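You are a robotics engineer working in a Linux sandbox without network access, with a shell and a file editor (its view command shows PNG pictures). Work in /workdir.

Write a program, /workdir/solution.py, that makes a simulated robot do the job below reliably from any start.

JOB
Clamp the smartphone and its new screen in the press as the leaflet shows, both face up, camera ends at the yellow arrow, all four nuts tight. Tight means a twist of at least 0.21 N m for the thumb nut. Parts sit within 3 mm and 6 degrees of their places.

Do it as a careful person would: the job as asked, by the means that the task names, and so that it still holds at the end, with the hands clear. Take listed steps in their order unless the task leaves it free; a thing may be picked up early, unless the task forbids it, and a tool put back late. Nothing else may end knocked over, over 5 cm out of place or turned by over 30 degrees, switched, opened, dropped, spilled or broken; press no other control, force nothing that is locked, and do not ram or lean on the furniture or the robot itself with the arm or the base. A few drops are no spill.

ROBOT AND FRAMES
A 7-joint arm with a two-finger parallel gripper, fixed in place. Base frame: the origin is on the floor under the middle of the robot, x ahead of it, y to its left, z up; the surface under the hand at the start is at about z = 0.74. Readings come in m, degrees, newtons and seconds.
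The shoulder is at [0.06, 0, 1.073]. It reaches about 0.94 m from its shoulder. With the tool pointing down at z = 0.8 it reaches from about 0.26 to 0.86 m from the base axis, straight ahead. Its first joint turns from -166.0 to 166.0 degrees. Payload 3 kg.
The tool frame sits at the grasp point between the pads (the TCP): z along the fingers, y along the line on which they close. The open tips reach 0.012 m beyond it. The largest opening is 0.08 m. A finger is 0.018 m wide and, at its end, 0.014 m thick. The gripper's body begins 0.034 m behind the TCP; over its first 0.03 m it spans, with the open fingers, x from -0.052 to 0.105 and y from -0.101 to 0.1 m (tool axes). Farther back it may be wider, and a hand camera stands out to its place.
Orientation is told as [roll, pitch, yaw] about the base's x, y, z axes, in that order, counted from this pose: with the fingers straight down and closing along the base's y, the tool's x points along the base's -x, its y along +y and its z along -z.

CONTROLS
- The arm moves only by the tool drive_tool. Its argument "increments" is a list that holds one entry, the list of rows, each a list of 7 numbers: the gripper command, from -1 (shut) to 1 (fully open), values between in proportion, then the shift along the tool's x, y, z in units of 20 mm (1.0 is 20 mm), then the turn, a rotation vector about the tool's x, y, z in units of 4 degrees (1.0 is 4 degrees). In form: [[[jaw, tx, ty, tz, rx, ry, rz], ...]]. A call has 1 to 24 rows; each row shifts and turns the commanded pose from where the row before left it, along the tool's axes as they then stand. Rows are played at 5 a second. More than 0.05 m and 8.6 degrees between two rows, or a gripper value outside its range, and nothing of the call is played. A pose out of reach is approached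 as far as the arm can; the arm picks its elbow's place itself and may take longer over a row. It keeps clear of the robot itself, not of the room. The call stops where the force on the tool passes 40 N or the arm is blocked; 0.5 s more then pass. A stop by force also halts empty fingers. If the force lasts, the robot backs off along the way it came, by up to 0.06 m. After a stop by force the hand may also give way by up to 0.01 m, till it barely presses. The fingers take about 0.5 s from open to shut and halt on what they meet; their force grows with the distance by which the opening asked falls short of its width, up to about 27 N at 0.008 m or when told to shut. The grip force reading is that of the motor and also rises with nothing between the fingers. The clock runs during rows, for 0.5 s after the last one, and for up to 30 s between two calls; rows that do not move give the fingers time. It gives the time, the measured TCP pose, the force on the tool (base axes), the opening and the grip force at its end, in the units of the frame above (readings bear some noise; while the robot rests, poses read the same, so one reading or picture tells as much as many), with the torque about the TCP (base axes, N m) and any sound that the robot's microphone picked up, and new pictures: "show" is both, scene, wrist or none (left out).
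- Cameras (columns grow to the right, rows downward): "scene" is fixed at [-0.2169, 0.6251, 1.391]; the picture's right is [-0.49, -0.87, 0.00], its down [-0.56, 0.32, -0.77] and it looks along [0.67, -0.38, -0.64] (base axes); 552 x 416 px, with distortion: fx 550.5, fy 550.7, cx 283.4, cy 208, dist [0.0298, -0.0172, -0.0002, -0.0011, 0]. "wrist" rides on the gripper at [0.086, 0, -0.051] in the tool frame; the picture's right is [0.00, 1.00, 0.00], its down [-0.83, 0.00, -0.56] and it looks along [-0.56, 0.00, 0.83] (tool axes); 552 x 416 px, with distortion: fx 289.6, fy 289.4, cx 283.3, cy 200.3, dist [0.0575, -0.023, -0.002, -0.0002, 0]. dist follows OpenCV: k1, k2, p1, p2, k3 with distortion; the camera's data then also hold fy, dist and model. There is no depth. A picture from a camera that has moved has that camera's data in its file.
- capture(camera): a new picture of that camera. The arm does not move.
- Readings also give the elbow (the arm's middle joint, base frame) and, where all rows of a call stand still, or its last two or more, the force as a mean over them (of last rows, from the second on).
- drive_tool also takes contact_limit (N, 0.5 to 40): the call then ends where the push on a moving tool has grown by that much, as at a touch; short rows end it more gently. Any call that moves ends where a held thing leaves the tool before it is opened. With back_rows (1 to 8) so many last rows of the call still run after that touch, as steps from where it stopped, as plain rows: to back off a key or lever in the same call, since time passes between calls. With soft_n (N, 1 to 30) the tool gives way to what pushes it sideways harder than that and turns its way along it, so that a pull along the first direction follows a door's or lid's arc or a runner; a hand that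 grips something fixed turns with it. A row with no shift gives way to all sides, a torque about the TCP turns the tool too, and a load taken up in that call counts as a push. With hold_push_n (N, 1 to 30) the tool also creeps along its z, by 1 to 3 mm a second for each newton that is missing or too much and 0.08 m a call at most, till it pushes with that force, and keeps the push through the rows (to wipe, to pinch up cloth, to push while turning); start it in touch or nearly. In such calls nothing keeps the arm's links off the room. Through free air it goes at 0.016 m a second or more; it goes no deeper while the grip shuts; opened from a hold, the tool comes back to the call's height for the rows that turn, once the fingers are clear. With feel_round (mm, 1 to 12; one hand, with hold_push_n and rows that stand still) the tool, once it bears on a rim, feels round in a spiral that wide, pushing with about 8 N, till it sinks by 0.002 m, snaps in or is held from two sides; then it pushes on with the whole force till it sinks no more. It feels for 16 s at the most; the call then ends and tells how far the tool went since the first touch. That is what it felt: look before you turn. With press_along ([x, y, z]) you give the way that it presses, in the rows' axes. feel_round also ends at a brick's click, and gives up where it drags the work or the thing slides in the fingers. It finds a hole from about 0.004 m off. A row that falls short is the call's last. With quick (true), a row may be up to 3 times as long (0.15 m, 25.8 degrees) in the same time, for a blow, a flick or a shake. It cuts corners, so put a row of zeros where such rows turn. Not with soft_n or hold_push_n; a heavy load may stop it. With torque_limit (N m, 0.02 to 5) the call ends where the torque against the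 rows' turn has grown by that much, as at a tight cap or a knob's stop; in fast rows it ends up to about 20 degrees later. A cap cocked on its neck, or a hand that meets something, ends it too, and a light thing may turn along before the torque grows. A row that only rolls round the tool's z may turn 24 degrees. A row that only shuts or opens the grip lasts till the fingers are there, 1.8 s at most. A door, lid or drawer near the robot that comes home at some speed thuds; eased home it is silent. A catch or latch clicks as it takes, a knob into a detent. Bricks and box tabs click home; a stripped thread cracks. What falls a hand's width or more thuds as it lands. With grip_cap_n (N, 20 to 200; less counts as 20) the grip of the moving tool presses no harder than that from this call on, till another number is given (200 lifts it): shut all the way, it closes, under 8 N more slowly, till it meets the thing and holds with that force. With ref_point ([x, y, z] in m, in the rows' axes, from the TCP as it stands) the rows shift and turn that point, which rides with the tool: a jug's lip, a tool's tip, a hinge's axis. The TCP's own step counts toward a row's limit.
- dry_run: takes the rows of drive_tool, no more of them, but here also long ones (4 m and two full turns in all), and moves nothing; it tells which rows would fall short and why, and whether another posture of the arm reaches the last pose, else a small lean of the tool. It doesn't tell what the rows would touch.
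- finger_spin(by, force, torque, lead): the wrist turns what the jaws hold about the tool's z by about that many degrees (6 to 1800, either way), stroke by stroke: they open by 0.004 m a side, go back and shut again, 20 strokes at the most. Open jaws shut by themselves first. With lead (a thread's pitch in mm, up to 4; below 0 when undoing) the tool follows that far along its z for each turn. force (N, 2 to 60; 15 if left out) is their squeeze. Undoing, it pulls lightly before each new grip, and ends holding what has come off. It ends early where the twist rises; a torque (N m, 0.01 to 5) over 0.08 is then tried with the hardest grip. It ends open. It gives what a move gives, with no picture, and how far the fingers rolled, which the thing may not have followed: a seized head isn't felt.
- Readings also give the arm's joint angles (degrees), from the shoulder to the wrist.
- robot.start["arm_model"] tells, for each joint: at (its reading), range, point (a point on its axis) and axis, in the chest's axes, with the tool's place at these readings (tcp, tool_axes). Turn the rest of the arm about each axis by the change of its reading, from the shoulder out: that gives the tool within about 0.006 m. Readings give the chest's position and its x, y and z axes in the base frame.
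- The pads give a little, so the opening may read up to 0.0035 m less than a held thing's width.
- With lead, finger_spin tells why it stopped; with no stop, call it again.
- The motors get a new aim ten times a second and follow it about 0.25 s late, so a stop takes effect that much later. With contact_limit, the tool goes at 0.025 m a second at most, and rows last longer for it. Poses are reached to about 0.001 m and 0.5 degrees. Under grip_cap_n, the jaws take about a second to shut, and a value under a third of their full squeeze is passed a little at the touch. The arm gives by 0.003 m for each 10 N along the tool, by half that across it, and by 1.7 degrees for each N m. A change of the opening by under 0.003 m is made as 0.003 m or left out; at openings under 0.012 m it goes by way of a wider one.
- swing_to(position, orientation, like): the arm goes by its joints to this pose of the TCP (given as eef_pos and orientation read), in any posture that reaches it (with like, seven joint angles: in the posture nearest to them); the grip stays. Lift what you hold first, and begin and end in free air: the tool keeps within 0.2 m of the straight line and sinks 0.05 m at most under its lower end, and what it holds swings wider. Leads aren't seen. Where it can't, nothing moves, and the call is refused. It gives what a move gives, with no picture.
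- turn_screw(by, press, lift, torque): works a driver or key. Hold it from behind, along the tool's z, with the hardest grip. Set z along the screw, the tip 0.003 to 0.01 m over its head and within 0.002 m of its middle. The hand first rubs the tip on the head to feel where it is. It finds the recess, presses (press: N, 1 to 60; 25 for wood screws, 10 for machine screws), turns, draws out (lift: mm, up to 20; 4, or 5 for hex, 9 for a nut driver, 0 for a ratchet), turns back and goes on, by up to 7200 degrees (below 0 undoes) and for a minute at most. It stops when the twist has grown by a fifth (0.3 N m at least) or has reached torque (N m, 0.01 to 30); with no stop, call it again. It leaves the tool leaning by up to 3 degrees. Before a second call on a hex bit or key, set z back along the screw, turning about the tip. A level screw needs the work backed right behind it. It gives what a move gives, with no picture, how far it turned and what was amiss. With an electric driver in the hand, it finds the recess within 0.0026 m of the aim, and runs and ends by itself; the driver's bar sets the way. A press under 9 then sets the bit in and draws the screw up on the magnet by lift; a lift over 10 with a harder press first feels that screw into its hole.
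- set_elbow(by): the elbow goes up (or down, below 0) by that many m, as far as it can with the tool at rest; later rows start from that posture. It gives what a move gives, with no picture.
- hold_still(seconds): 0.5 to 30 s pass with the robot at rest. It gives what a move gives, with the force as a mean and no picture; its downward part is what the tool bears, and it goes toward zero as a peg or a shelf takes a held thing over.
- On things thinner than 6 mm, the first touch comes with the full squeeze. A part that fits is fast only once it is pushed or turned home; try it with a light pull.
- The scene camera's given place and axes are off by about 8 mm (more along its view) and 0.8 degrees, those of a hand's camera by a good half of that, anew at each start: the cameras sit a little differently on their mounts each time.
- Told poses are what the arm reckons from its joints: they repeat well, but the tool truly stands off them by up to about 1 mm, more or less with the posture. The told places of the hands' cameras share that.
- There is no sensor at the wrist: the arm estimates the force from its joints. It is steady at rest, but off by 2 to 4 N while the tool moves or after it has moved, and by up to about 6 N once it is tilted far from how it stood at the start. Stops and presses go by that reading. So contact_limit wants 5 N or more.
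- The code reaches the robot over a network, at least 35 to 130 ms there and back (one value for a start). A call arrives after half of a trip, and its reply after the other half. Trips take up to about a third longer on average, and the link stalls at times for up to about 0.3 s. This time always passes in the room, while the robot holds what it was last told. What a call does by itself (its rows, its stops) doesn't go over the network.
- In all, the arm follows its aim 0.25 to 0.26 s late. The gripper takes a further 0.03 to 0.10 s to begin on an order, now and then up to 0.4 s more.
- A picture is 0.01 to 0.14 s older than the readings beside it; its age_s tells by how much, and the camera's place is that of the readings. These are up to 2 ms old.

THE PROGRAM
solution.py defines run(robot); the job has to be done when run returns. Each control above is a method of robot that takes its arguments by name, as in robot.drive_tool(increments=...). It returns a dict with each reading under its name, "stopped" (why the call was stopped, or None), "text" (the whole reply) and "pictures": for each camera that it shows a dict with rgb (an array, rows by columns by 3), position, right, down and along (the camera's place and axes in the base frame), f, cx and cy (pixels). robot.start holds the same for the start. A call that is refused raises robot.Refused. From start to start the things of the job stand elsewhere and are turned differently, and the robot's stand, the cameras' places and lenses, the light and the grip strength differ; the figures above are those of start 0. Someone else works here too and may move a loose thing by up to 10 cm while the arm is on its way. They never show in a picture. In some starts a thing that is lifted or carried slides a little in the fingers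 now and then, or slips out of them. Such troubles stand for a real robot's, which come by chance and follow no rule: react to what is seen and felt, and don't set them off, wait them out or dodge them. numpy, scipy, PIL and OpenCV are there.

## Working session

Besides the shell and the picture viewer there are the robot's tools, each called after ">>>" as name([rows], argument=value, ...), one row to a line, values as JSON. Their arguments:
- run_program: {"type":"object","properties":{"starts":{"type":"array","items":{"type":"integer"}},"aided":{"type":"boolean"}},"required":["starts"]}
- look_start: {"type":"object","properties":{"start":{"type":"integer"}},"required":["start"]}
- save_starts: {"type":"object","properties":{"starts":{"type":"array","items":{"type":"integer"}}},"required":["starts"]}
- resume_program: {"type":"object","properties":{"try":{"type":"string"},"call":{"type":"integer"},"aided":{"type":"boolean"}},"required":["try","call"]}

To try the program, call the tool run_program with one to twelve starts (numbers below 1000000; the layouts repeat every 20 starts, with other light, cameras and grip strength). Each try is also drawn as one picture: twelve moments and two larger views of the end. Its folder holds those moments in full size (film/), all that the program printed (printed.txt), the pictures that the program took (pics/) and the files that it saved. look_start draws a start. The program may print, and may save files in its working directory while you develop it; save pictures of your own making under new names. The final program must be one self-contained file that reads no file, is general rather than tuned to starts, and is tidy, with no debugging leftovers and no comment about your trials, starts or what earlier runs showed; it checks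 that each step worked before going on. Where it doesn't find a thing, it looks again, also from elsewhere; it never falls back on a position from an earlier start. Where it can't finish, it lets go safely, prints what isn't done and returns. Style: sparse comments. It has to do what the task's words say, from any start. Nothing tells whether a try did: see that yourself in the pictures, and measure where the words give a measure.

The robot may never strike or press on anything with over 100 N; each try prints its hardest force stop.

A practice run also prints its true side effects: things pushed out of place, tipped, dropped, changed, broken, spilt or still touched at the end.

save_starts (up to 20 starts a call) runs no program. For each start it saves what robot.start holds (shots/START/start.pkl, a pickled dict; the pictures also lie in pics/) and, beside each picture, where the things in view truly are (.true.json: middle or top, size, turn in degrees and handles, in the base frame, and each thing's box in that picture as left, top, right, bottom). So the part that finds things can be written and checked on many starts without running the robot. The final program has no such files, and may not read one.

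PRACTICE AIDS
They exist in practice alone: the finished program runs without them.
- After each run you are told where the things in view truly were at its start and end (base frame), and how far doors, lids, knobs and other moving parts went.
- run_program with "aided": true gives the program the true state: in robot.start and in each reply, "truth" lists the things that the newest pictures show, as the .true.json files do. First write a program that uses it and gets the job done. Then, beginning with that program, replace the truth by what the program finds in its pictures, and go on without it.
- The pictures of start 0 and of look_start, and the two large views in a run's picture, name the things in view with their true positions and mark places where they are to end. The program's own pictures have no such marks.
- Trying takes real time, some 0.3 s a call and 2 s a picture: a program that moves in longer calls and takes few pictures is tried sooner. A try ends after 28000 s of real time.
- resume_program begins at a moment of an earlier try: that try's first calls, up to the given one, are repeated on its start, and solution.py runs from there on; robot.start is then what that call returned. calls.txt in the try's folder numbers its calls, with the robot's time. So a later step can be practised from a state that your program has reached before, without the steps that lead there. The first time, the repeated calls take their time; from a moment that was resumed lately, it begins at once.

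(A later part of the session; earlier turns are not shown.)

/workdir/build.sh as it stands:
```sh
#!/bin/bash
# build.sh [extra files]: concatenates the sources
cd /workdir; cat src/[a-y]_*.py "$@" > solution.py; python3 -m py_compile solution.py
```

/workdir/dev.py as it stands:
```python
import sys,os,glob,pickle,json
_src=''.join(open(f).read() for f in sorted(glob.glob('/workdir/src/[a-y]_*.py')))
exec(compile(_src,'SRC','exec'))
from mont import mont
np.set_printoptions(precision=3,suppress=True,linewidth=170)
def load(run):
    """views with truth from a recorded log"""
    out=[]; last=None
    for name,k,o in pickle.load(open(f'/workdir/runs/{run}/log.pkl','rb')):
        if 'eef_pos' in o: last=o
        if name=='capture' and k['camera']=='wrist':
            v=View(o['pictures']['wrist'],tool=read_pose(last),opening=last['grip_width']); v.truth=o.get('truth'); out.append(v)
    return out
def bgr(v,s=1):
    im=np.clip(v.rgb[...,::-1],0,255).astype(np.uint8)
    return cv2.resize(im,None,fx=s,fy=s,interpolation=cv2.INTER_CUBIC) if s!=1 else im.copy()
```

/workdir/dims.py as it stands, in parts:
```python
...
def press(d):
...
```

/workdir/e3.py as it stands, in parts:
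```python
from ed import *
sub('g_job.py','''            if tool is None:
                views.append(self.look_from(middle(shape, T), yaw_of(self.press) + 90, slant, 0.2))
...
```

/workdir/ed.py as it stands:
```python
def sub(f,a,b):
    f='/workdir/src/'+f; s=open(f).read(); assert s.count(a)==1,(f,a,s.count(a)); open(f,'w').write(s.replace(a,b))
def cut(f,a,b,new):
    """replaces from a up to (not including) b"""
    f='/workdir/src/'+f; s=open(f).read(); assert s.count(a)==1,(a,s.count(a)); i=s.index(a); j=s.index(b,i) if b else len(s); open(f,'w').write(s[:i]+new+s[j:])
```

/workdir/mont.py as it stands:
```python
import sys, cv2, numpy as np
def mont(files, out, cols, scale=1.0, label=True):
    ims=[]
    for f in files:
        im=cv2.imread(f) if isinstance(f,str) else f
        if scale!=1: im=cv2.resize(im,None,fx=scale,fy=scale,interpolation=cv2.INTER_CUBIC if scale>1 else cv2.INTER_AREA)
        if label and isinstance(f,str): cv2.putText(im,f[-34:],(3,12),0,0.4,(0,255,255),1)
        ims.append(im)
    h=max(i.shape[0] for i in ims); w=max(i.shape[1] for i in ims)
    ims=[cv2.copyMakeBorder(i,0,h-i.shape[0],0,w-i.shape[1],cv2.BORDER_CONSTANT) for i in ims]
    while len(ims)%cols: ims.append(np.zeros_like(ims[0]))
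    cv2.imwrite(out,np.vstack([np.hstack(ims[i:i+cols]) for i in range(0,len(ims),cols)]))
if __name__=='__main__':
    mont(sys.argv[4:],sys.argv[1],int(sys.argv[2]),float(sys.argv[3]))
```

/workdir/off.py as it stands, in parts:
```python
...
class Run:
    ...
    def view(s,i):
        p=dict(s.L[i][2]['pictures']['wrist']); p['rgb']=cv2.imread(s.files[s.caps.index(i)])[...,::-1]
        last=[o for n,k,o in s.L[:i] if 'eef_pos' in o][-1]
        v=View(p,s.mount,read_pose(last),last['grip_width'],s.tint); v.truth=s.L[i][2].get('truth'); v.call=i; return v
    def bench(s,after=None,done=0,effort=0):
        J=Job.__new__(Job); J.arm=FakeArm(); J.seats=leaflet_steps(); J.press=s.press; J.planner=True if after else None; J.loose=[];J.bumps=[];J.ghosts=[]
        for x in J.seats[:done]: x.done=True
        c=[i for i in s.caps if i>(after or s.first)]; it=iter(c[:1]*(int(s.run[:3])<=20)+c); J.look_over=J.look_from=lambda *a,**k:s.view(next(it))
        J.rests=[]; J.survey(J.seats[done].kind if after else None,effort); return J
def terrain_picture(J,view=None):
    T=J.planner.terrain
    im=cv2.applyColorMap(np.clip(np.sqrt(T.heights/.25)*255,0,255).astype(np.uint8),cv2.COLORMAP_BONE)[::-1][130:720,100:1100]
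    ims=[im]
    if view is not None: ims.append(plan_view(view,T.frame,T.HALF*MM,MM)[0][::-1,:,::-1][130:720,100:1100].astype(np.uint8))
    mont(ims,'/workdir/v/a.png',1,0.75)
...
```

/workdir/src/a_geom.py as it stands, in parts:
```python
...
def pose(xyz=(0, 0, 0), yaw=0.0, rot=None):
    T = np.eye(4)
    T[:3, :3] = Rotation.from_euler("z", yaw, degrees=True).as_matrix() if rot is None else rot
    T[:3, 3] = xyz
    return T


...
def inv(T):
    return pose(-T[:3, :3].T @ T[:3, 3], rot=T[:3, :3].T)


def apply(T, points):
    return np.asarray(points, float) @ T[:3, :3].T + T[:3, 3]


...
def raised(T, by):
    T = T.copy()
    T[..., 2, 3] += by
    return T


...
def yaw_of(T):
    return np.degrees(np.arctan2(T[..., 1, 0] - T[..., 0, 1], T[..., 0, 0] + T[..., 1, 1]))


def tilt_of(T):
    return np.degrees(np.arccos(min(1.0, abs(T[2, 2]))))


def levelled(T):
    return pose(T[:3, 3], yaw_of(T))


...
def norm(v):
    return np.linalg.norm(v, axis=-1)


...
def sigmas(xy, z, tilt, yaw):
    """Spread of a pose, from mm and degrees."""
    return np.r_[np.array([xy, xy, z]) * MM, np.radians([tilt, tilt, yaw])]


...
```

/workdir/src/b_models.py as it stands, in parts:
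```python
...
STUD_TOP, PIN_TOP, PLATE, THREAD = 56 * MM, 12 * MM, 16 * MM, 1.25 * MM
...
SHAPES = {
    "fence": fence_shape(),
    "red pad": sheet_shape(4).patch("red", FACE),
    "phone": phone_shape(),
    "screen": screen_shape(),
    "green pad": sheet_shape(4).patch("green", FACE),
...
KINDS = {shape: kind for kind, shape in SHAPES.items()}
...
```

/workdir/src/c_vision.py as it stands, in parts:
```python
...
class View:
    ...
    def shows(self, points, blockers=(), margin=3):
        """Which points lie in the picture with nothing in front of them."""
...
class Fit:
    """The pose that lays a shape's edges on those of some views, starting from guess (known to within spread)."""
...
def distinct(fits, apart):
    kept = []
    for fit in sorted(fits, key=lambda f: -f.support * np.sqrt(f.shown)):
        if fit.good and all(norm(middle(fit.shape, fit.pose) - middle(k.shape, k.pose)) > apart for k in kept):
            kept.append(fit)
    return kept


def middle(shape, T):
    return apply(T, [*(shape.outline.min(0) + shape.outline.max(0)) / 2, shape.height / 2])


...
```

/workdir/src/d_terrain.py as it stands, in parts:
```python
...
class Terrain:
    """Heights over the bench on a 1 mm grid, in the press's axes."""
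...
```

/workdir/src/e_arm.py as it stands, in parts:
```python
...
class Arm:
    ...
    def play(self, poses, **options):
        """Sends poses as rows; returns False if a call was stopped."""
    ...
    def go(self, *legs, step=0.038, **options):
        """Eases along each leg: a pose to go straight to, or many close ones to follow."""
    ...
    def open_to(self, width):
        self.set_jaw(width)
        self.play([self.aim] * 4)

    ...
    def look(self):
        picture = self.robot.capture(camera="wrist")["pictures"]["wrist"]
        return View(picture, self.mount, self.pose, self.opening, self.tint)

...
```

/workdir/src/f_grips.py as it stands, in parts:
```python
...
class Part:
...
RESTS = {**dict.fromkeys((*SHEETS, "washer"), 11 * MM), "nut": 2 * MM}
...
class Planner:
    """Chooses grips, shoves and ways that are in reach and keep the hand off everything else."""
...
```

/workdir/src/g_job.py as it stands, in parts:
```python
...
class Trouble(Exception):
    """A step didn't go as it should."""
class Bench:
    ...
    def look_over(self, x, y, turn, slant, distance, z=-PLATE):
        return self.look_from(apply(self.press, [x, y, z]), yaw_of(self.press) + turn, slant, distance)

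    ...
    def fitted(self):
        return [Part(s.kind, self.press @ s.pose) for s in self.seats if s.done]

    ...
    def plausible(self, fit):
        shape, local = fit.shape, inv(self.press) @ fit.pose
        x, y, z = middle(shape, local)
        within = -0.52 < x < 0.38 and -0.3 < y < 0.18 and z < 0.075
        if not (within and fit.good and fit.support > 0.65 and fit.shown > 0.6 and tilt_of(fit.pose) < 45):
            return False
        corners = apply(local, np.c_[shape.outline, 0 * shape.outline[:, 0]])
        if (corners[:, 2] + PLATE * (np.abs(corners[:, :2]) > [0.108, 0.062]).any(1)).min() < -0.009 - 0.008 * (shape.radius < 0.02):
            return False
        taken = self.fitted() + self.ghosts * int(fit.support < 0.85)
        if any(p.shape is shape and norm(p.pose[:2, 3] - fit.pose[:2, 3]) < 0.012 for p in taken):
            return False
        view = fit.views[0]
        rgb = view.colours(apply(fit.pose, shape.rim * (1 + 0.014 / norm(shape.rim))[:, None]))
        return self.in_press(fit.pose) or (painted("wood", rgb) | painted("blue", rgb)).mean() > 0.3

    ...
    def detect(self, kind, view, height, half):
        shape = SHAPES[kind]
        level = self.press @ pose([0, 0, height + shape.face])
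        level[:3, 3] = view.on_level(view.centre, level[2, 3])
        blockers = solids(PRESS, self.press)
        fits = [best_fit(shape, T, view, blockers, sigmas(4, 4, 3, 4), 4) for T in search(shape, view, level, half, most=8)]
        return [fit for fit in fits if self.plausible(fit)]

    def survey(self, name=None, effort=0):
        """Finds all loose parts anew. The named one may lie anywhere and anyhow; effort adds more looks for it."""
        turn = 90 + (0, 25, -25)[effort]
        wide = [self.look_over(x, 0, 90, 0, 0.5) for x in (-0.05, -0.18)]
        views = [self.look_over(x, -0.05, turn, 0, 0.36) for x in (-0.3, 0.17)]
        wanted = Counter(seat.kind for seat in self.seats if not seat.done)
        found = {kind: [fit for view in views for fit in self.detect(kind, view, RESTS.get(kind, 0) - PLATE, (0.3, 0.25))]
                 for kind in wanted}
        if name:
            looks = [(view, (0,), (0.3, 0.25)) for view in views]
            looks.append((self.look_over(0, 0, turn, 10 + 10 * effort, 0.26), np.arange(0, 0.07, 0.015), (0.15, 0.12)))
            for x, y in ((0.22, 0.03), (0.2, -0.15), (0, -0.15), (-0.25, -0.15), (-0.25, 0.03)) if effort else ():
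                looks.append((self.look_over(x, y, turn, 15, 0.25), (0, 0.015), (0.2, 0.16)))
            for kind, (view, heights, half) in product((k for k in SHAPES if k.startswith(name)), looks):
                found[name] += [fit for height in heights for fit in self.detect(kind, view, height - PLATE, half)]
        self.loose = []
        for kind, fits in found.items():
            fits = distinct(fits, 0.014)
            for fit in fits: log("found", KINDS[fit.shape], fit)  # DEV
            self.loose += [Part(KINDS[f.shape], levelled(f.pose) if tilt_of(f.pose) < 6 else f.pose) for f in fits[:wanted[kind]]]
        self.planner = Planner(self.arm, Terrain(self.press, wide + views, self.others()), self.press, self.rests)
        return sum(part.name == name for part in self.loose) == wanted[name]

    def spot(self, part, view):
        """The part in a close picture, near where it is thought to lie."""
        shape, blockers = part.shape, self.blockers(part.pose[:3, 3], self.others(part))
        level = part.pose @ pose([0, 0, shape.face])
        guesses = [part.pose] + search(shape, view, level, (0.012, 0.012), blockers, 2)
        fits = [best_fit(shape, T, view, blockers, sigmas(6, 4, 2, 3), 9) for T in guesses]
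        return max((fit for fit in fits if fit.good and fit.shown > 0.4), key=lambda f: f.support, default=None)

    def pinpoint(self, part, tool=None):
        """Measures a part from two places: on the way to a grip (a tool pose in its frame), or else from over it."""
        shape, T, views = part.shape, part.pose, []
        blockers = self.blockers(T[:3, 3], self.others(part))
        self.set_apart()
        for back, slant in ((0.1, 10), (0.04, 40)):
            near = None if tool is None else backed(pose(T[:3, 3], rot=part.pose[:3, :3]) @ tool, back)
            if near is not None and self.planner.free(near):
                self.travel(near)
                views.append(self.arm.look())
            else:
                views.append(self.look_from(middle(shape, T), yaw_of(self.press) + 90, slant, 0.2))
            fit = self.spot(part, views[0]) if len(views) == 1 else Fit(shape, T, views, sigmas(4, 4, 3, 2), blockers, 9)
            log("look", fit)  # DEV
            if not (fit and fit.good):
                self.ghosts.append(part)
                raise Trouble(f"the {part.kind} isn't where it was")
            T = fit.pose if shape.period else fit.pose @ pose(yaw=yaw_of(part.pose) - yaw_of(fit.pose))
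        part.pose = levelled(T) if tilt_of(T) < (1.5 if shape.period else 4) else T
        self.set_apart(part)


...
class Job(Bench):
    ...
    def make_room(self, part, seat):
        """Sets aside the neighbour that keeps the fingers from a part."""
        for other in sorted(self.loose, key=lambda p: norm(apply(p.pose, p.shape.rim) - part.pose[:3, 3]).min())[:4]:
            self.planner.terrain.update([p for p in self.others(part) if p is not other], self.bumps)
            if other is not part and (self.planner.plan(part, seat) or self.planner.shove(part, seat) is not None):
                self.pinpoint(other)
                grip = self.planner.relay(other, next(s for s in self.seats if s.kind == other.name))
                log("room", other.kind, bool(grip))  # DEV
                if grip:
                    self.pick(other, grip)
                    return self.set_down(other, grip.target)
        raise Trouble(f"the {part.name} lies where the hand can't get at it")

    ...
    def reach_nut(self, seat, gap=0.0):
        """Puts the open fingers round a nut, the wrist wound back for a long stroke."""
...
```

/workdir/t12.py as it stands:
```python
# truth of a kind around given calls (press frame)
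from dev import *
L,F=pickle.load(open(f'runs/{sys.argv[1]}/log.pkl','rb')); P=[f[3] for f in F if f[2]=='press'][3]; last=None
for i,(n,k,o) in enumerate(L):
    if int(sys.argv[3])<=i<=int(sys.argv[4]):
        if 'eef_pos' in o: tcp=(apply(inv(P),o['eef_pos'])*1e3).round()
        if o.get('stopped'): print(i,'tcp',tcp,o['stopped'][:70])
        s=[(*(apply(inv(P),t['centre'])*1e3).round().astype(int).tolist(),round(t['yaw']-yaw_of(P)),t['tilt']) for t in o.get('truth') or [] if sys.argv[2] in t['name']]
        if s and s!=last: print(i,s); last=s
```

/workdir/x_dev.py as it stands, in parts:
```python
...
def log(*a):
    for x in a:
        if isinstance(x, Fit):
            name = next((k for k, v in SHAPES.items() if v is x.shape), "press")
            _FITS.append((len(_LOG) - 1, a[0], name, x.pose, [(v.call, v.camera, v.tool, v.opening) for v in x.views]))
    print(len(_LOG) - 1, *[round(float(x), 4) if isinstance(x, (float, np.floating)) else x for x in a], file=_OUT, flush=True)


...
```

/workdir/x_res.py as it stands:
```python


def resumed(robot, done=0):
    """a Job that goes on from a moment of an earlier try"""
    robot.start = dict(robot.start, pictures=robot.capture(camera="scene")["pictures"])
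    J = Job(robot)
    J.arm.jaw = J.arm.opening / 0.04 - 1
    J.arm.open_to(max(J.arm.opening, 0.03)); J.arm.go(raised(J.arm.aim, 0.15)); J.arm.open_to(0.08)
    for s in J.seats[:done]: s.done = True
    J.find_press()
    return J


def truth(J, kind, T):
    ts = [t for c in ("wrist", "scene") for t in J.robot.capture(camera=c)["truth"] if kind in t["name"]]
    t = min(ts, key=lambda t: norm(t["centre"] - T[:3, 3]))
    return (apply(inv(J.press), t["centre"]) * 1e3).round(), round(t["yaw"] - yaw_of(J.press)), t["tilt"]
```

>>> run_program(starts=[60,64,67,59], aided=true)

```text
start 60: the program ran to its end; ended at 1522 s after 669 calls; force stops 0; side effects: none; picture: runs/025_start60/film.png
truly, at the start (base frame, m): end fence middle [0.357, 0.33, 0.75], turned -104.0 degrees; end fence middle [0.441, 0.267, 0.75], turned -166.0 degrees; red silicone pad middle [0.402, 0.572, 0.753], turned -46.0 degrees; open smartphone middle [0.337, 0.51, 0.754], turned -46.0 degrees; new screen middle [0.273, 0.449, 0.752], turned -46.0 degrees; green foam pad middle [0.746, 0.238, 0.753], turned -50.0 degrees; pressure block middle [0.679, 0.181, 0.755], turned -50.0 degrees; clamp bar middle [0.388, 0.125, 0.745], turned 39.0 degrees; clamp bar middle [0.305, 0.246, 0.745], turned 52.0 degrees; washer middle [0.17, 0.438, 0.752], turned -46.0 degrees; washer middle [0.199, 0.408, 0.752], turned -46.0 degrees; washer middle [0.228, 0.377, 0.752], turned -46.0 degrees; washer middle [0.257, 0.347, 0.752], turned -46.0 degrees; thumb nut middle [0.466, 0.185, 0.747], turned 141.0 degrees; thumb nut middle [0.576, 0.099, 0.751], turned 144.0 degrees; thumb nut middle [0.517, 0.125, 0.751], turned 127.0 degrees
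truly, at the end (base frame, m): end fence middle [0.471, 0.403, 0.766], turned 135.0 degrees; end fence middle [0.565, 0.308, 0.766], turned -45.0 degrees; red silicone pad middle [0.518, 0.355, 0.757], turned -45.0 degrees; open smartphone middle [0.517, 0.356, 0.762], turned -45.0 degrees; new screen middle [0.517, 0.356, 0.766], turned -45.0 degrees; green foam pad middle [0.518, 0.356, 0.77], turned -45.0 degrees; pressure block middle [0.517, 0.356, 0.775], turned -45.0 degrees; clamp bar middle [0.49, 0.382, 0.785], turned -46.0 degrees; clamp bar middle [0.544, 0.328, 0.784], turned -46.0 degrees; thumb nut middle [0.526, 0.417, 0.799], turned 170.0 degrees; thumb nut middle [0.455, 0.347, 0.798], turned 106.0 degrees; thumb nut middle [0.58, 0.364, 0.798], turned 86.0 degrees; thumb nut middle [0.509, 0.293, 0.798], turned 52.0 degrees; parts mat middle [0.65, 0.157, 0.745], turned -50.0 degrees; leaflet middle [0.723, 0.552, 0.873], turned -38.0 degrees; parts mat middle [0.31, 0.485, 0.745], turned -46.0 degrees
Done: the press is assembled, and the nuts take [0.39 0.46 0.43 0.51] N m.
troubles: []
calls 670 real 2067 robot 1521.6

start 64: the program ran to its end; ended at 849 s after 215 calls; force stops 0; side effects: none; picture: runs/025_start64/film.png
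truly, at the start (base frame, m): end fence middle [0.326, 0.458, 0.75], turned -131.0 degrees; end fence middle [0.528, 0.427, 0.75], turned 47.0 degrees; red silicone pad middle [0.373, 0.764, 0.753], turned -43.0 degrees; open smartphone middle [0.313, 0.698, 0.754], turned -43.0 degrees; new screen middle [0.252, 0.633, 0.752], turned -43.0 degrees; green foam pad middle [0.757, 0.425, 0.753], turned -46.0 degrees; pressure block middle [0.694, 0.363, 0.755], turned -46.0 degrees; clamp bar middle [0.41, 0.361, 0.745], turned 52.0 degrees; clamp bar middle [0.431, 0.437, 0.745], turned 54.0 degrees; washer middle [0.15, 0.615, 0.752], turned -43.0 degrees; washer middle [0.181, 0.587, 0.752], turned -43.0 degrees; washer middle [0.212, 0.558, 0.752], turned -43.0 degrees; washer middle [0.243, 0.53, 0.752], turned -43.0 degrees; thumb nut middle [0.606, 0.325, 0.751], turned -46.0 degrees; thumb nut middle [0.62, 0.214, 0.751], turned 68.0 degrees; thumb nut middle [0.511, 0.367, 0.747], turned 125.0 degrees
truly, at the end (base frame, m): end fence middle [0.315, 0.486, 0.75], turned -132.0 degrees; end fence middle [0.47, 0.615, 0.766], turned 135.0 degrees; red silicone pad middle [0.373, 0.764, 0.753], turned -43.0 degrees; open smartphone middle [0.313, 0.698, 0.754], turned -43.0 degrees; new screen middle [0.252, 0.633, 0.752], turned -43.0 degrees; green foam pad middle [0.757, 0.425, 0.753], turned -46.0 degrees; pressure block middle [0.694, 0.363, 0.755], turned -46.0 degrees; clamp bar middle [0.41, 0.361, 0.745], turned 52.0 degrees; clamp bar middle [0.431, 0.437, 0.745], turned 54.0 degrees; washer middle [0.15, 0.615, 0.752], turned -43.0 degrees; washer middle [0.181, 0.587, 0.752], turned -43.0 degrees; washer middle [0.212, 0.558, 0.752], turned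 -43.0 degrees; washer middle [0.243, 0.53, 0.752], turned -43.0 degrees; thumb nut middle [0.606, 0.325, 0.751], turned -46.0 degrees; thumb nut middle [0.62, 0.214, 0.751], turned 68.0 degrees; thumb nut middle [0.511, 0.367, 0.747], turned 125.0 degrees
Not done: fence, red pad, phone, screen, green pad, block, bar, bar, washer, washer, washer, washer, nut, nut, nut, nut, tightening the nuts. Reason: the fence lies where the hand can't get at it.
troubles: [['49', "the fence isn't where it was"], ['63', "the fence lies where the hand can't get at it"], ['77', "the fence lies where the hand can't get at it"], ['91', "the fence lies where the hand can't get at it"], ['105', "the fence lies where the hand can't get at it"], ['119', "the fence lies where the hand can't get at it"], ['133', "the fence lies where the hand can't get at it"], ['147', "the fence lies where the hand can't get at it"]]
calls 216 real 880 robot 848.5

start 67: the program ran to its end; ended at 1773 s after 879 calls; force stops 0; side effects: none; picture: runs/025_start67/film.png
truly, at the start (base frame, m): end fence middle [0.289, 0.286, 0.75], turned -150.0 degrees; end fence middle [0.365, 0.223, 0.75], turned -40.0 degrees; red silicone pad middle [0.329, 0.628, 0.753], turned -44.0 degrees; open smartphone middle [0.267, 0.564, 0.754], turned -44.0 degrees; new screen middle [0.205, 0.501, 0.752], turned -44.0 degrees; green foam pad middle [0.66, 0.306, 0.753], turned -45.0 degrees; pressure block middle [0.597, 0.243, 0.755], turned -45.0 degrees; clamp bar middle [0.426, 0.322, 0.745], turned 37.0 degrees; clamp bar middle [0.334, 0.346, 0.745], turned 46.0 degrees; washer middle [0.102, 0.486, 0.752], turned -44.0 degrees; washer middle [0.132, 0.457, 0.752], turned -44.0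 degrees; washer middle [0.162, 0.427, 0.752], turned -44.0 degrees; washer middle [0.192, 0.398, 0.752], turned -44.0 degrees; thumb nut middle [0.482, 0.237, 0.751], turned -125.0 degrees; thumb nut middle [0.516, 0.124, 0.751], turned -33.0 degrees; thumb nut middle [0.47, 0.103, 0.751], turned -56.0 degrees
truly, at the end (base frame, m): end fence middle [0.399, 0.473, 0.766], turned 135.0 degrees; end fence middle [0.494, 0.379, 0.766], turned -45.0 degrees; red silicone pad middle [0.447, 0.425, 0.757], turned -45.0 degrees; open smartphone middle [0.447, 0.426, 0.762], turned -45.0 degrees; green foam pad middle [0.447, 0.425, 0.769], turned -45.0 degrees; pressure block middle [0.446, 0.426, 0.775], turned -45.0 degrees; clamp bar middle [0.421, 0.452, 0.784], turned -45.0 degrees; clamp bar middle [0.474, 0.399, 0.784], turned -45.0 degrees; thumb nut middle [0.385, 0.417, 0.798], turned -141.0 degrees; thumb nut middle [0.455, 0.488, 0.798], turned -141.0 degrees; thumb nut middle [0.509, 0.434, 0.798], turned -107.0 degrees; thumb nut middle [0.438, 0.363, 0.798], turned 9.0 degrees; parts mat middle [0.571, 0.217, 0.745], turned -45.0 degrees; leaflet middle [0.648, 0.594, 0.873], turned -48.0 degrees; parts mat middle [0.241, 0.538, 0.745], turned -44.0 degrees
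Done: the press is assembled, and the nuts take [0.46 0.47 0.42 0.43] N m.
troubles: []
calls 880 real 2335 robot 1772.6

start 59: the program ran to its end; ended at 1569 s after 725 calls; force stops 0; side effects: none; picture: runs/025_start59/film.png
truly, at the start (base frame, m): end fence middle [0.133, 0.637, 0.75], turned 45.0 degrees; end fence middle [0.42, 0.339, 0.75], turned -138.0 degrees; red silicone pad middle [0.422, 0.717, 0.753], turned -45.0 degrees; open smartphone middle [0.359, 0.654, 0.754], turned -45.0 degrees; new screen middle [0.296, 0.591, 0.752], turned -45.0 degrees; green foam pad middle [0.786, 0.41, 0.753], turned -43.0 degrees; pressure block middle [0.726, 0.344, 0.755], turned -43.0 degrees; clamp bar middle [0.463, 0.395, 0.745], turned 54.0 degrees; clamp bar middle [0.466, 0.483, 0.745], turned -151.0 degrees; washer middle [0.194, 0.577, 0.752], turned -45.0 degrees; washer middle [0.223, 0.548, 0.752], turned -45.0 degrees; washer middle [0.253, 0.518, 0.752], turned -45.0 degrees; washer middle [0.283, 0.488, 0.752], turned -45.0 degrees; thumb nut middle [0.522, 0.407, 0.747], turned -132.0 degrees; thumb nut middle [0.666, 0.267, 0.751], turned -25.0 degrees; thumb nut middle [0.562, 0.345, 0.747], turned -64.0 degrees
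truly, at the end (base frame, m): end fence middle [0.6, 0.485, 0.766], turned -45.0 degrees; end fence middle [0.505, 0.579, 0.766], turned 135.0 degrees; red silicone pad middle [0.552, 0.532, 0.757], turned -45.0 degrees; open smartphone middle [0.552, 0.533, 0.762], turned -45.0 degrees; new screen middle [0.551, 0.532, 0.766], turned -45.0 degrees; green foam pad middle [0.551, 0.532, 0.769], turned -45.0 degrees; pressure block middle [0.552, 0.533, 0.775], turned -45.0 degrees; clamp bar middle [0.526, 0.559, 0.784], turned -45.0 degrees; clamp bar middle [0.579, 0.505, 0.785], turned 135.0 degrees; thumb nut middle [0.615, 0.54, 0.798], turned 146.0 degrees; thumb nut middle [0.561, 0.594, 0.798], turned 166.0 degrees; thumb nut middle [0.544, 0.47, 0.799], turned -63.0 degrees; thumb nut middle [0.491, 0.523, 0.798], turned -60.0 degrees; parts mat middle [0.701, 0.317, 0.745], turned -43.0 degrees; leaflet middle [0.726, 0.705, 0.873], turned -42.0 degrees; parts mat middle [0.333, 0.627, 0.745], turned -45.0 degrees
Done: the press is assembled, and the nuts take [0.24 0.29 0.32 0.28] N m.
troubles: [['410', 'the arm stopped on its way (stopped in row 5: th']]
calls 726 real 2113 robot 1568.6
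```

```bash
cd /workdir && for s in 60 67 59; do echo "--- $s"; grep -E "TROUBLE|shove|room|view|slid|felt|pull" runs/025_start$s/dev.txt | cut -c1-150;  grep -E " spin " runs/025_start$s/dev.txt | cut -c1-60 | awk '{printf "%s:%d/%d%s ",$1,$3,$4,($5=="None"?"":"!")}'; echo; grep -E " shut " runs/025_start$s/dev.txt | tail -1; done; cat runs/025_start60/printed.txt | tail -3; ls runs/025_start60; python3 - <<'E'
from off import *
R=Run('025_start64'); J=R.bench(after=49,done=1); terrain_picture(J,R.view([i for i in R.caps if i>49][0]))
print([(p.kind,(apply(inv(J.press),p.pose[:3,3])*1e3).round(),round(yaw_of(p.pose)-yaw_of(J.press))) for p in J.loose if p.kind in('fence','screen','bar','washer')])
E
```

```text
--- 60
50 slid <[436.2 265.5 739. ] yaw 14.6 tilt 0.5 sup 0.71 shown 0.43 paint 1.00> [ 0.94 -0.35 -0.75 -5.98  6.11 -8.16]
322 felt None [ -0.68   0.26   7.04 -12.13  -2.47 -57.28]
567 pull 0.064 [24.81 19.81 20.96 29.03] [45.6 34.6 38.1 52.6]
667 pull 0.0925 [22.68 26.61 25.46 34.82] [38.75 46.25 42.75 50.75]
298:1665/900 299:765/765 335:1797/900 336:897/898 362:1653/900 363:753/754 389:1675/900 390:775/775 396:260/260 401:260/260 408:260/260 413:260/260 418:260/260 426:260/260 431:260/260 437:260/260 443:260/208! 450:260/260 458:260/32! 462:260/57! 
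374 shut 0.0266 32.2 [ 0.37 -0.04 -0.26  7.64 -1.58  0.87]
--- 67
239 felt stopped in row 5: it sank and bears again, or is held from two sides; the commanded pose is now the measured one [-0.1  -0.11  1.68  6.29 -4.
303 felt stopped in row 5: it sank and bears again, or is held from two sides; the commanded pose is now the measured one [-0.28 -0.29  6.93  4.06 -3.
572 pull -0.162 [22.06 25.06 20.06 24.34] [37.2 39.7 43.2 43.2]
672 pull -0.111 [ 8.17 21.39 12.03 22.17] [29.6 39.1 29.6 38.6]
777 pull -0.1645 [22.45 25.81 18.09 29.02] [51.45 42.45 28.95 47.95]
877 pull -0.158 [22.87 26.44 23.16 27.3 ] [45.8 46.8 41.8 42.8]
313:1764/900 314:864/864 338:1663/900 339:763/764 372:1687/900 373:787/787 397:1666/900 398:766/766 403:260/260 411:260/260 416:260/260 421:260/260 426:260/260 432:260/260 437:260/260 444:260/260 452:260/25! 456:260/260 461:260/260 470:260/260 676:150/45! 
381 shut 0.0269 35.6 [ 0.71 -0.17  0.6   7.11 -2.18  3.13]
--- 59
259 slid <[614.2 540.4 826.2] yaw -74.6 tilt 1.0 sup 0.71 shown 0.73 paint 1.00> [ 0.46  0.07 -0.36 -1.59 15.73 -0.33]
279 slid <[561.  593.7 826.3] yaw -75.0 tilt 1.2 sup 0.71 shown 0.73 paint 1.00> [  1.13   0.14  -0.88 -13.38  11.19   3.52]
410 TROUBLE the arm stopped on its way (stopped in row 5: the held thing left the tool; the commanded pose is now the measured one)
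623 pull 0.097 [11.66 13.94 19.8  12.01] [28.3 25.8 28.8 24.3]
723 pull 0.1255 [13.95 13.52 17.52 11.38] [24.45 29.45 31.95 27.95]
335:1742/900 336:842/842 365:1809/900 366:909/900 396:1592/900 397:692/693 452:1493/900 453:593/593 460:260/260 465:260/260 470:260/260 476:260/260 482:260/260 491:260/260 498:260/260 504:260/260 509:260/59! 514:260/71! 518:260/260 523:260/199! 
433 shut 0.0274 23.4 [-0.12  0.63 -0.6  -1.51 -0.88  0.28]
Done: the press is assembled, and the nuts take [0.39 0.46 0.43 0.51] N m.
troubles: []
calls 670 real 2067 robot 1521.6
calls.txt
dev.txt
film
film.png
log.pkl
pics
printed.txt
solution.py
[('screen', array([-233., -142.,   -4.]), 3), ('bar', array([  71., -221.,  -15.]), 97), ('bar', array([  33., -153.,  -12.]), 99), ('washer', array([-166., -220.,   -4.]), 0), ('washer', array([-208., -222.,   -4.]), 0), ('washer', array([-250., -224.,   -4.]), 0), ('washer', array([-292., -226.,   -3.]), 0)]
```

View /workdir/v/a.png

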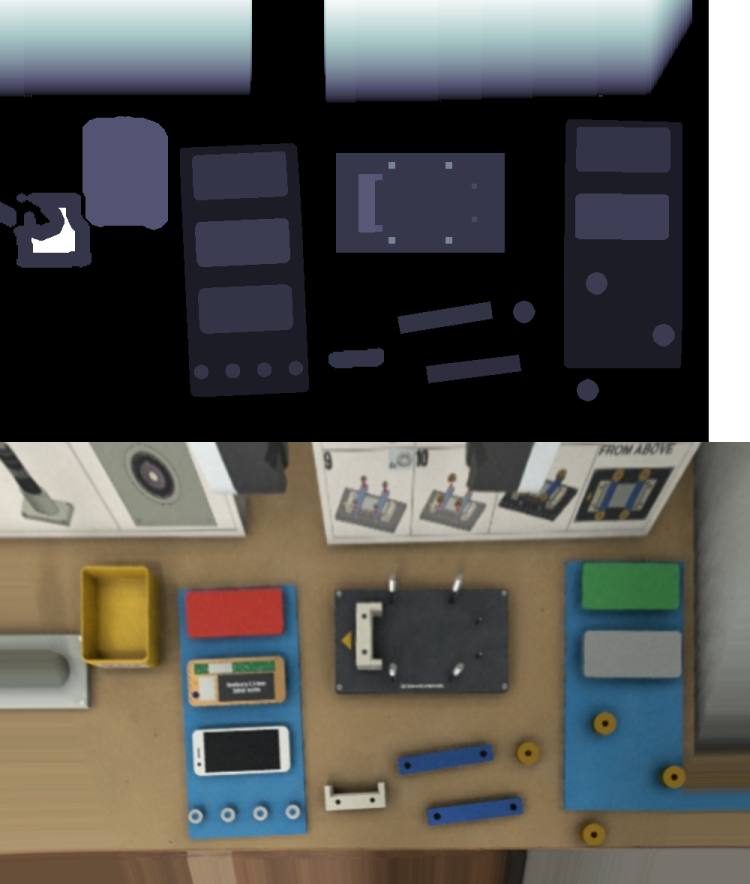

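```bash
cd /workdir && grep -E "fence|TROUBLE| look |room" runs/025_start64/dev.txt | cut -c1-160 | sed -n '1,32p'
```

```text
21 found fence <[322.  453.6 740.6] yaw 48.9 tilt 0.5 sup 0.91 shown 1.00 paint 1.00>
21 found fence <[532.2 430.2 743.2] yaw -132.4 tilt 0.4 sup 0.82 shown 1.00 paint 1.00>
23 look <[531.4 429.6 740.8] yaw -132.4 tilt 0.4 sup 0.93 shown 1.00 paint 1.00>
25 look <[531.3 429.6 740.8] yaw -132.4 tilt 0.5 sup 0.94 shown 1.00 paint 1.00>
25 == fence [  3.  31.  15.   0.   0.  18.  17. -72.   0.   0.]
47 look <[322.  453.3 740. ] yaw 49.0 tilt 0.4 sup 0.94 shown 1.00 paint 1.00>
49 look <[322.2 453.3 740.3] yaw 49.0 tilt 0.7 sup 0.06 shown 1.00 paint 1.00>
49 TROUBLE the fence isn't where it was
59 found fence on its ears <[466.4 616.8 747.8] yaw -44.8 tilt 0.5 sup 0.89 shown 1.00 paint 0.90>
59 found fence on its ears <[466.7 605.2 761. ] yaw -44.3 tilt 6.9 sup 0.79 shown 1.00 paint 0.95>
59 found fence on its ears <[316.7 478.7 736.8] yaw 48.2 tilt 1.4 sup 0.92 shown 0.69 paint 0.93>
59 found fence on its ears <[467.2 598.5 784.6] yaw -44.5 tilt 4.2 sup 0.76 shown 1.00 paint 0.90>
59 found fence on its ears <[459.  576.1 803.3] yaw -44.7 tilt 0.8 sup 0.69 shown 1.00 paint 0.65>
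59 found fence on its ears <[438.8 600.6 758.3] yaw -43.6 tilt 12.1 sup 0.68 shown 1.00 paint 0.70>
59 found fence on its ears <[661.4 508.5 801. ] yaw 46.2 tilt 8.3 sup 0.69 shown 0.78 paint 1.00>
59 found fence on its ears <[594.5 626.9 769.3] yaw 29.2 tilt 2.1 sup 0.66 shown 0.80 paint 1.00>
59 found fence on its ears <[572.5 598.6 800.9] yaw 28.9 tilt 1.9 sup 0.65 shown 0.69 paint 1.00>
61 look <[463.  617.4 751.3] yaw -45.2 tilt 0.5 sup 0.89 shown 1.00 paint 0.85>
63 look <[466.8 619.7 745.1] yaw -44.9 tilt 1.6 sup 0.73 shown 1.00 paint 0.90>
63 == fence on its ears None
63 TROUBLE the fence lies where the hand can't get at it
73 found fence on its ears <[465.9 616.9 747.8] yaw -44.8 tilt 0.7 sup 0.89 shown 1.00 paint 0.90>
73 found fence on its ears <[474.7 610.2 765.9] yaw -48.6 tilt 11.1 sup 0.80 shown 1.00 paint 0.95>
73 found fence on its ears <[466.9 597.8 785.2] yaw -44.3 tilt 3.6 sup 0.75 shown 1.00 paint 0.90>
73 found fence on its ears <[316.3 479.4 737.5] yaw 48.2 tilt 0.1 sup 0.94 shown 0.64 paint 0.93>
73 found fence on its ears <[436.  606.  749.7] yaw -45.6 tilt 9.4 sup 0.68 shown 1.00 paint 0.75>
73 found fence on its ears <[313.6 722.1 739.3] yaw 47.4 tilt 0.3 sup 0.68 shown 1.00 paint 0.65>
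73 found fence on its ears <[458.2 576.9 803. ] yaw -44.9 tilt 1.0 sup 0.66 shown 1.00 paint 0.70>
73 found fence on its ears <[184.6 856.6 741.3] yaw -44.4 tilt 4.7 sup 0.66 shown 1.00 paint 1.00>
73 found fence on its ears <[593.  625.1 771.6] yaw 28.9 tilt 1.9 sup 0.66 shown 0.80 paint 1.00>
73 found fence on its ears <[582.8 612.9 784.9] yaw 29.2 tilt 2.5 sup 0.66 shown 0.74 paint 1.00>
75 look <[463.5 617.3 750. ] yaw -45.4 tilt 3.6 sup 0.88 shown 1.00 paint 0.85>
```

```bash
cd /workdir && cat > e4.py <<'E'
from ed import *
sub('g_job.py','''        if any(p.shape is shape and norm(p.pose[:2, 3] - fit.pose[:2, 3]) < 0.012 for p in taken):
''','''        if any(KINDS[shape].startswith(p.name) and norm(middle(p.shape, p.pose) - middle(shape, fit.pose)) < 0.015 for p in taken):
''')
cut('g_job.py','    def survey(self','    def spot(self','''    def confirmed(self, fit, views):
        """The fit with a second view that agrees with it, if there is one."""
        first, point = fit.views[0], middle(fit.shape, fit.pose)
        blockers = self.blockers(point, self.fitted())
        others = [v for v in views if norm(v.eye - first.eye) > 0.06 and v.shows(point, blockers, 25)]
        fits = [Fit(fit.shape, fit.pose, [first, v], sigmas(4, 8, 4, 3), blockers) for v in others]
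        return max((f for f in fits if self.plausible(f)), key=lambda f: f.support, default=None)

    def survey(self, name=None, effort=0):
        """Finds all loose parts anew. The named one may lie anywhere and anyhow; effort adds more looks for it."""
        turn = 90 + (0, 25, -25)[effort]
        wide = [self.look_over(x, 0, 90, 0, 0.5) for x in (-0.05, -0.18)]
        views = [self.look_over(x, -0.05, turn, 0, 0.36) for x in (-0.3, 0.17)]
        wanted = Counter(seat.kind for seat in self.seats if not seat.done)
        found = {kind: [fit for view in views for fit in self.detect(kind, view, RESTS.get(kind, 0) - PLATE, (0.3, 0.25))]
                 for kind in wanted}
        if name:
            looks = [(view, (0,), (0.3, 0.25)) for view in views]
            looks.append((self.look_over(0, 0, turn, 10 + 10 * effort, 0.26), np.arange(0, 0.07, 0.015), (0.15, 0.12)))
            for x, y in ((0.22, 0.03), (0.2, -0.15), (0, -0.15), (-0.25, -0.15), (-0.25, 0.03)) if effort else ():
                looks.append((self.look_over(x, y, turn, 15, 0.25), (0, 0.015), (0.2, 0.16)))
            for kind in (k for k in SHAPES if k.startswith(name)):
                if kind != name and sum(fit.support > 0.8 and fit.shape is SHAPES[name]
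                                        for fit in distinct(found[name], 0.014)) >= wanted[name]:
                    break
                fits = [fit for view, heights, half in looks for height in heights
                        for fit in self.detect(kind, view, height - PLATE, half)]
                if kind != name:
                    fits = filter(None, (self.confirmed(fit, wide + [look[0] for look in looks]) for fit in distinct(fits, 0.005)))
                found[name] += fits
        self.loose = []
        for kind, fits in found.items():
            fits = distinct(fits, 0.014)
            for fit in fits: log("found", KINDS[fit.shape], fit)  # DEV
            self.loose += [Part(KINDS[f.shape], levelled(f.pose) if tilt_of(f.pose) < 6 else f.pose) for f in fits[:wanted[kind]]]
        self.planner = Planner(self.arm, Terrain(self.press, wide + views, self.others()), self.press, self.rests)
        return sum(part.name == name for part in self.loose) == wanted[name]

''')
sub('g_job.py','''        raise Trouble(f"the {part.name} lies where the hand can't get at it")''','''        self.ghosts.append(part)
        raise Trouble(f"the {part.name} lies where the hand can't get at it")''')
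E
python3 e4.py; cat > t19.py <<'E'
from off import *
dev.log=lambda *a: print('  ',*a) if a[0]=='found' and a[1].startswith(sys.argv[4]) else None
R=Run(sys.argv[1]); t=time.time(); J=R.bench(after=int(sys.argv[2]),done=int(sys.argv[3])); print(time.time()-t)
E
python3 t19.py 025_start64 49 1 fence; python3 t19.py 021_start69 50 0 fence;  grep -E "^(5|6)[0-9] " runs/021_start69/dev.txt | grep -v found | head -5; python3 t12.py 021_start69 fence 49 60 | tail -3
cat > t20.py <<'E'
from dev import *
for run in sys.argv[1:]:
    L,F=pickle.load(open(f'/workdir/runs/{run}/log.pkl','rb'))
    print(run); prev=None
    for i,(n,k,o) in enumerate(L):
        if 'truth' in o and i>450:
            nuts=sorted([t for t in o['truth'] if 'nut' in t['name']],key=lambda t:round(t['centre'][0],2))
            y=[round(t['yaw']) for t in nuts]
            if o['grip_width']>.035 and L[i-1][2].get('grip_width',1)<.03 or n=='finger_spin': print(i,n,y,[round(t['centre'][2]*1e3,1) for t in nuts])
E
python3 t20.py 025_start59
```

```text
38.87057280540466
   found fence on its ears <[ 646.1 -172.3  749.9] yaw 67.7 tilt 14.3 sup 0.90 shown 1.00 paint 1.00>
   found fence <[718.5 -43.4 759. ] yaw -90.7 tilt 1.9 sup 0.87 shown 1.00 paint 1.00>
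36.454861640930176
50 TROUBLE the arm stopped on its way (stopped in row 11: the held thing left the tool; the commanded pose is now the measured one)
49 [(-65, 0, 10, 180, 0), (81, -160, -6, 23, 0)]
50 tcp [ 75. -26.  53.] stopped in row 11: the held thing left the tool; the commanded pose is
50 [(-65, 0, 10, 180, 0), (58, -75, 7, 248, 90)]
025_start59
452 finger_spin [119, -140, -140] [803.0, 801.0, 800.0]
453 finger_spin [-112, -140, -140] [801.0, 801.0, 800.0]
460 finger_spin [-112, -140, -140] [801.0, 801.0, 800.0]
465 finger_spin [-112, -140, -40] [801.0, 801.0, 799.0]
470 finger_spin [-112, -36, -40] [801.0, 800.0, 799.0]
476 finger_spin [-12, -36, -40] [800.0, 800.0, 799.0]
482 finger_spin [-12, -36, -40] [800.0, 800.0, 799.0]
491 finger_spin [-12, -36, 146] [800.0, 800.0, 798.0]
498 finger_spin [-12, 64, 148] [800.0, 799.0, 798.0]
504 finger_spin [88, 64, 148] [799.0, 799.0, 798.0]
509 finger_spin [88, 64, 148] [799.0, 799.0, 798.0]
514 finger_spin [88, 64, 146] [799.0, 799.0, 798.0]
518 finger_spin [88, -160, 146] [799.0, 798.0, 798.0]
523 finger_spin [-63, -160, 146] [799.0, 798.0, 798.0]
547 drive_tool [-63, -159, 148] [799.0, 798.0, 798.0]
573 drive_tool [-63, -159, 146] [799.0, 798.0, 798.0]
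599 drive_tool [-63, 165, 147] [799.0, 798.0, 798.0]
623 drive_tool [-63, 165, 147] [799.0, 798.0, 798.0]
647 drive_tool [-63, 165, 147] [799.0, 798.0, 798.0]
671 drive_tool [-63, 166, 146] [799.0, 798.0, 798.0]
699 drive_tool [-63, 165, 146] [799.0, 798.0, 798.0]
723 drive_tool [-63, 166, 146] [799.0, 798.0, 798.0]
```

```bash
cd /workdir && cat > t21.py <<'E'
from dev import *
for run in sys.argv[1:]:
    L,F=pickle.load(open(f'/workdir/runs/{run}/log.pkl','rb'))
    seqs=[];cur=[];idle=[]
    for i,(n,k,o) in enumerate(L):
        if n=='drive_tool' and len(k['increments'][0])==2 and abs(abs(k['increments'][0][0][6])-.625)<.01:
            (cur if o['grip_width']<.03 else idle).append((o['torque'][2],o['grip_width'],o['grasp_force']))
        elif cur: seqs.append(np.array(cur)); cur=[]
    idle=np.array(idle)[:,0]; print(run,'idle',idle.mean().round(3),idle.std().round(3),len(idle))
    for s in seqs[-8:]: print(((s[:,0]-idle.mean())*100).round().astype(int),((s[:,1]-.027)*1e4).round().astype(int),s[:,2].mean().round(1))
E
python3 t21.py 025_start59 025_start60
```

```text
025_start59 idle 0.111 0.073 40
[ 9  4 -5 13 14 13 14 14 -1  2 33 21  6  8] [ 2  2 -2 -2 -2  2  2  2  0 -2 -2  2  2  2] 22.9
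[10  4  1 19 19 18 15 10 -9 27 22 24 13  4] [ 2  2 -2 -2 -2  2  2  2 -2 -2  0  2  2  2] 22.9
[19 19 25 24 31 22 20  8  1  6 16 28  8 32] [-2 -2 -2 -2 -2  2  2  4  2 -2 -2 -2 -2 -2] 22.9
[ 9  0 -3 29 17 14 12 14 -5 15 25  7 11  5] [ 6  2 -2 -2  2  6  6  2 -2 -2  2  6  6  2] 23.0
[17 12 17  8 30 22 18 10  6  9 17 20 24  7] [ 2  2  0 -2 -2  2  2  2  0 -2 -2  2  2  2] 23.1
[21 13 -2 20 29 33 13  1 -1 27 21 20 13  3] [ 2  2 -2 -2  0  2  2  2 -2 -2 -2  2  2  2] 23.0
[14 39 28 17  5 10 19 22 25 19 11  8 20 30] [-2 -2  2  2  2 -2 -2  0  2  2  2 -2 -2 -2] 22.9
[12  4  0 37 22 13  4  4 -3 31 26 19  3  9] [ 2  2 -2 -2  2  2  2  2 -2 -2  2  2  2  2] 22.9
025_start60 idle 0.078 0.077 40
[26 20 13  7 18 46 28 22 11  5 17 53 35 24] [ 1  3  3  1 -4 -2  3  3  3  1 -4 -2  1  3] 32.0
[-10  21  38  23  21  15   4  28  38  28  19  12  -2  20] [-4 -4 -2  1  3  1 -4 -4 -2  1  3  1 -4 -4] 32.1
[21  3  1  3 33 28 19 11 13 13 36 37 32 21] [ 3  3 -2 -4 -4 -2  1  1 -2 -4 -4 -2  1  1] 32.0
[16 23 59 43 34 26 15 20 54 39 28 15  0 12] [ 1 -4 -2  3  3  3  1 -4 -2  3  3  3  1 -4] 31.9
[36 22 17  7 17 40 27 26 18  9 16 48 32 20] [ 1  1  1 -2 -4 -4  1  3  1 -2 -4 -4  1  3] 32.0
[-1 27 50 34 22 21 11 36 54 41 28 15 14 38] [-2 -4  1  3  3  3 -2 -4  1  3  3  3 -2 -4] 31.9
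[32 25 19  6 42 33 25 20 17  9 48 40 36 22] [ 3  3  1 -4 -4  1  3  3  1 -4 -4  1  3  3] 31.9
[14 21 58 46 39 28 22 32 56 46 42 41 25 35] [-2 -4 -4  1  1  1 -2 -4 -4  1  3  1 -2 -4] 32.0
```

```bash
cd /workdir && cat > e5.py <<'E'
from ed import *
sub('g_job.py','views = [self.look_over(x, -0.05, turn, 0, 0.36) for x in (-0.3, 0.17)]','views = [self.look_over(x, y, turn, 0, 0.36) for x, y in ((-0.3, -0.05), (-0.06, -0.12), (0.2, -0.05))]')
E
python3 e5.py; cat > x_peek.py <<'E'


def dev_main(robot):
    J = resumed(robot, 17)
    J.survey()
    arm = J.arm
    def yaws():
        arm.go(raised(arm.aim, 0.1))
        J.look_over(0, 0, 90, 0, 0.25)
        ts = sorted([t for t in robot.capture(camera="wrist")["truth"] if "nut" in t["name"]], key=lambda t: t["centre"][0])
        log("yaws", [t["yaw"] for t in ts])
    nuts = [s for s in J.seats if s.kind == "nut"]
    yaws()
    for step, quick, n in ((8, False, 12), (23.5, False, 8), (23.5, False, 8), (25, True, 8)):
        for seat in nuts:
            J.reach_nut(seat)
            arm.open_to(0)
            ok = arm.play([arm.aim @ pose(yaw=step * (k + 1)) for k in range(n)], **(dict(quick=True) if quick else {}))
            log("stroke", step, ok, arm.stopped, arm.opening)
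            arm.open_to(0.04)
        yaws()
E
./build.sh x_dev.py x_res.py x_peek.py
```

```text
(no output)
```

>>> resume_program(try="025_start59", call=723, aided=true)

```text
start 59: the program ran to its end; ended at 1641 s after 53 calls; force stops 0; side effects: none; picture: runs/026_start59/film.png
truly, at the start (base frame, m): end fence middle [0.133, 0.637, 0.75], turned 45.0 degrees; end fence middle [0.42, 0.339, 0.75], turned -138.0 degrees; red silicone pad middle [0.422, 0.717, 0.753], turned -45.0 degrees; open smartphone middle [0.359, 0.654, 0.754], turned -45.0 degrees; new screen middle [0.296, 0.591, 0.752], turned -45.0 degrees; green foam pad middle [0.786, 0.41, 0.753], turned -43.0 degrees; pressure block middle [0.726, 0.344, 0.755], turned -43.0 degrees; clamp bar middle [0.463, 0.395, 0.745], turned 54.0 degrees; clamp bar middle [0.466, 0.483, 0.745], turned -151.0 degrees; washer middle [0.194, 0.577, 0.752], turned -45.0 degrees; washer middle [0.223, 0.548, 0.752], turned -45.0 degrees; washer middle [0.253, 0.518, 0.752], turned -45.0 degrees; washer middle [0.283, 0.488, 0.752], turned -45.0 degrees; thumb nut middle [0.522, 0.407, 0.747], turned -132.0 degrees; thumb nut middle [0.666, 0.267, 0.751], turned -25.0 degrees; thumb nut middle [0.562, 0.345, 0.747], turned -64.0 degrees
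truly, at the end (base frame, m): end fence middle [0.6, 0.485, 0.766], turned -45.0 degrees; end fence middle [0.505, 0.579, 0.766], turned 135.0 degrees; red silicone pad middle [0.552, 0.532, 0.757], turned -45.0 degrees; open smartphone middle [0.552, 0.533, 0.762], turned -45.0 degrees; green foam pad middle [0.551, 0.532, 0.769], turned -45.0 degrees; pressure block middle [0.552, 0.533, 0.775], turned -45.0 degrees; clamp bar middle [0.526, 0.559, 0.784], turned -45.0 degrees; clamp bar middle [0.579, 0.505, 0.785], turned 135.0 degrees; thumb nut middle [0.615, 0.54, 0.798], turned 146.0 degrees; thumb nut middle [0.561, 0.594, 0.798], turned 166.0 degrees; thumb nut middle [0.544, 0.47, 0.799], turned -63.0 degrees; thumb nut middle [0.491, 0.523, 0.798], turned -60.0 degrees; leaflet middle [0.726, 0.705, 0.873], turned -42.0 degrees; parts mat middle [0.333, 0.627, 0.745], turned -45.0 degrees; parts mat middle [0.701, 0.317, 0.745], turned -43.0 degrees; scrap tray middle [0.302, 0.825, 0.754], turned -45.0 degrees
Traceback (most recent call last):
  File "solution.py", line 1600, in run
    dev_main(Rec(robot))
    ~~~~~~~~^^^^^^^^^^^^
  File "solution.py", line 1630, in dev_main
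    J = resumed(robot, 17)
  File "solution.py", line 1619, in resumed
    J.find_press()
    ~~~~~~~~~~~~^^
  File "solution.py", line 1127, in find_press
    raise Trouble("the press wasn't found")
<run_path>.Trouble: the press wasn't found

troubles: []
calls 54 real 52 robot 1640.6
```

```bash
cd /workdir && cat > mkres.py <<'E'
from off import *
R=Run(sys.argv[1])
open('x_state.py','w').write(f"\n\n_STATE = np.array({R.press.tolist()}), np.array({R.mount.tolist()}), np.array({R.tint.tolist()})\n")
E
python3 mkres.py 025_start59; cat > x_res.py <<'E'


def resumed(robot, done=0):
    """a Job that goes on from a moment of an earlier try"""
    J = Job(robot)
    J.arm.jaw = J.arm.opening / 0.04 - 1
    J.arm.open_to(max(J.arm.opening, 0.03)); J.arm.go(raised(J.arm.aim, 0.15)); J.arm.open_to(0.08)
    for s in J.seats[:done]: s.done = True
    J.press, J.arm.mount, J.arm.tint = _STATE
    return J


def truth(J, kind, T):
    ts = [t for c in ("wrist", "scene") for t in J.robot.capture(camera=c)["truth"] if kind in t["name"]]
    t = min(ts, key=lambda t: norm(t["centre"] - T[:3, 3]))
    return (apply(inv(J.press), t["centre"]) * 1e3).round(), round(t["yaw"] - yaw_of(J.press)), t["tilt"]
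E
./build.sh x_dev.py x_state.py x_res.py x_peek.py
```

```text
(no output)
```

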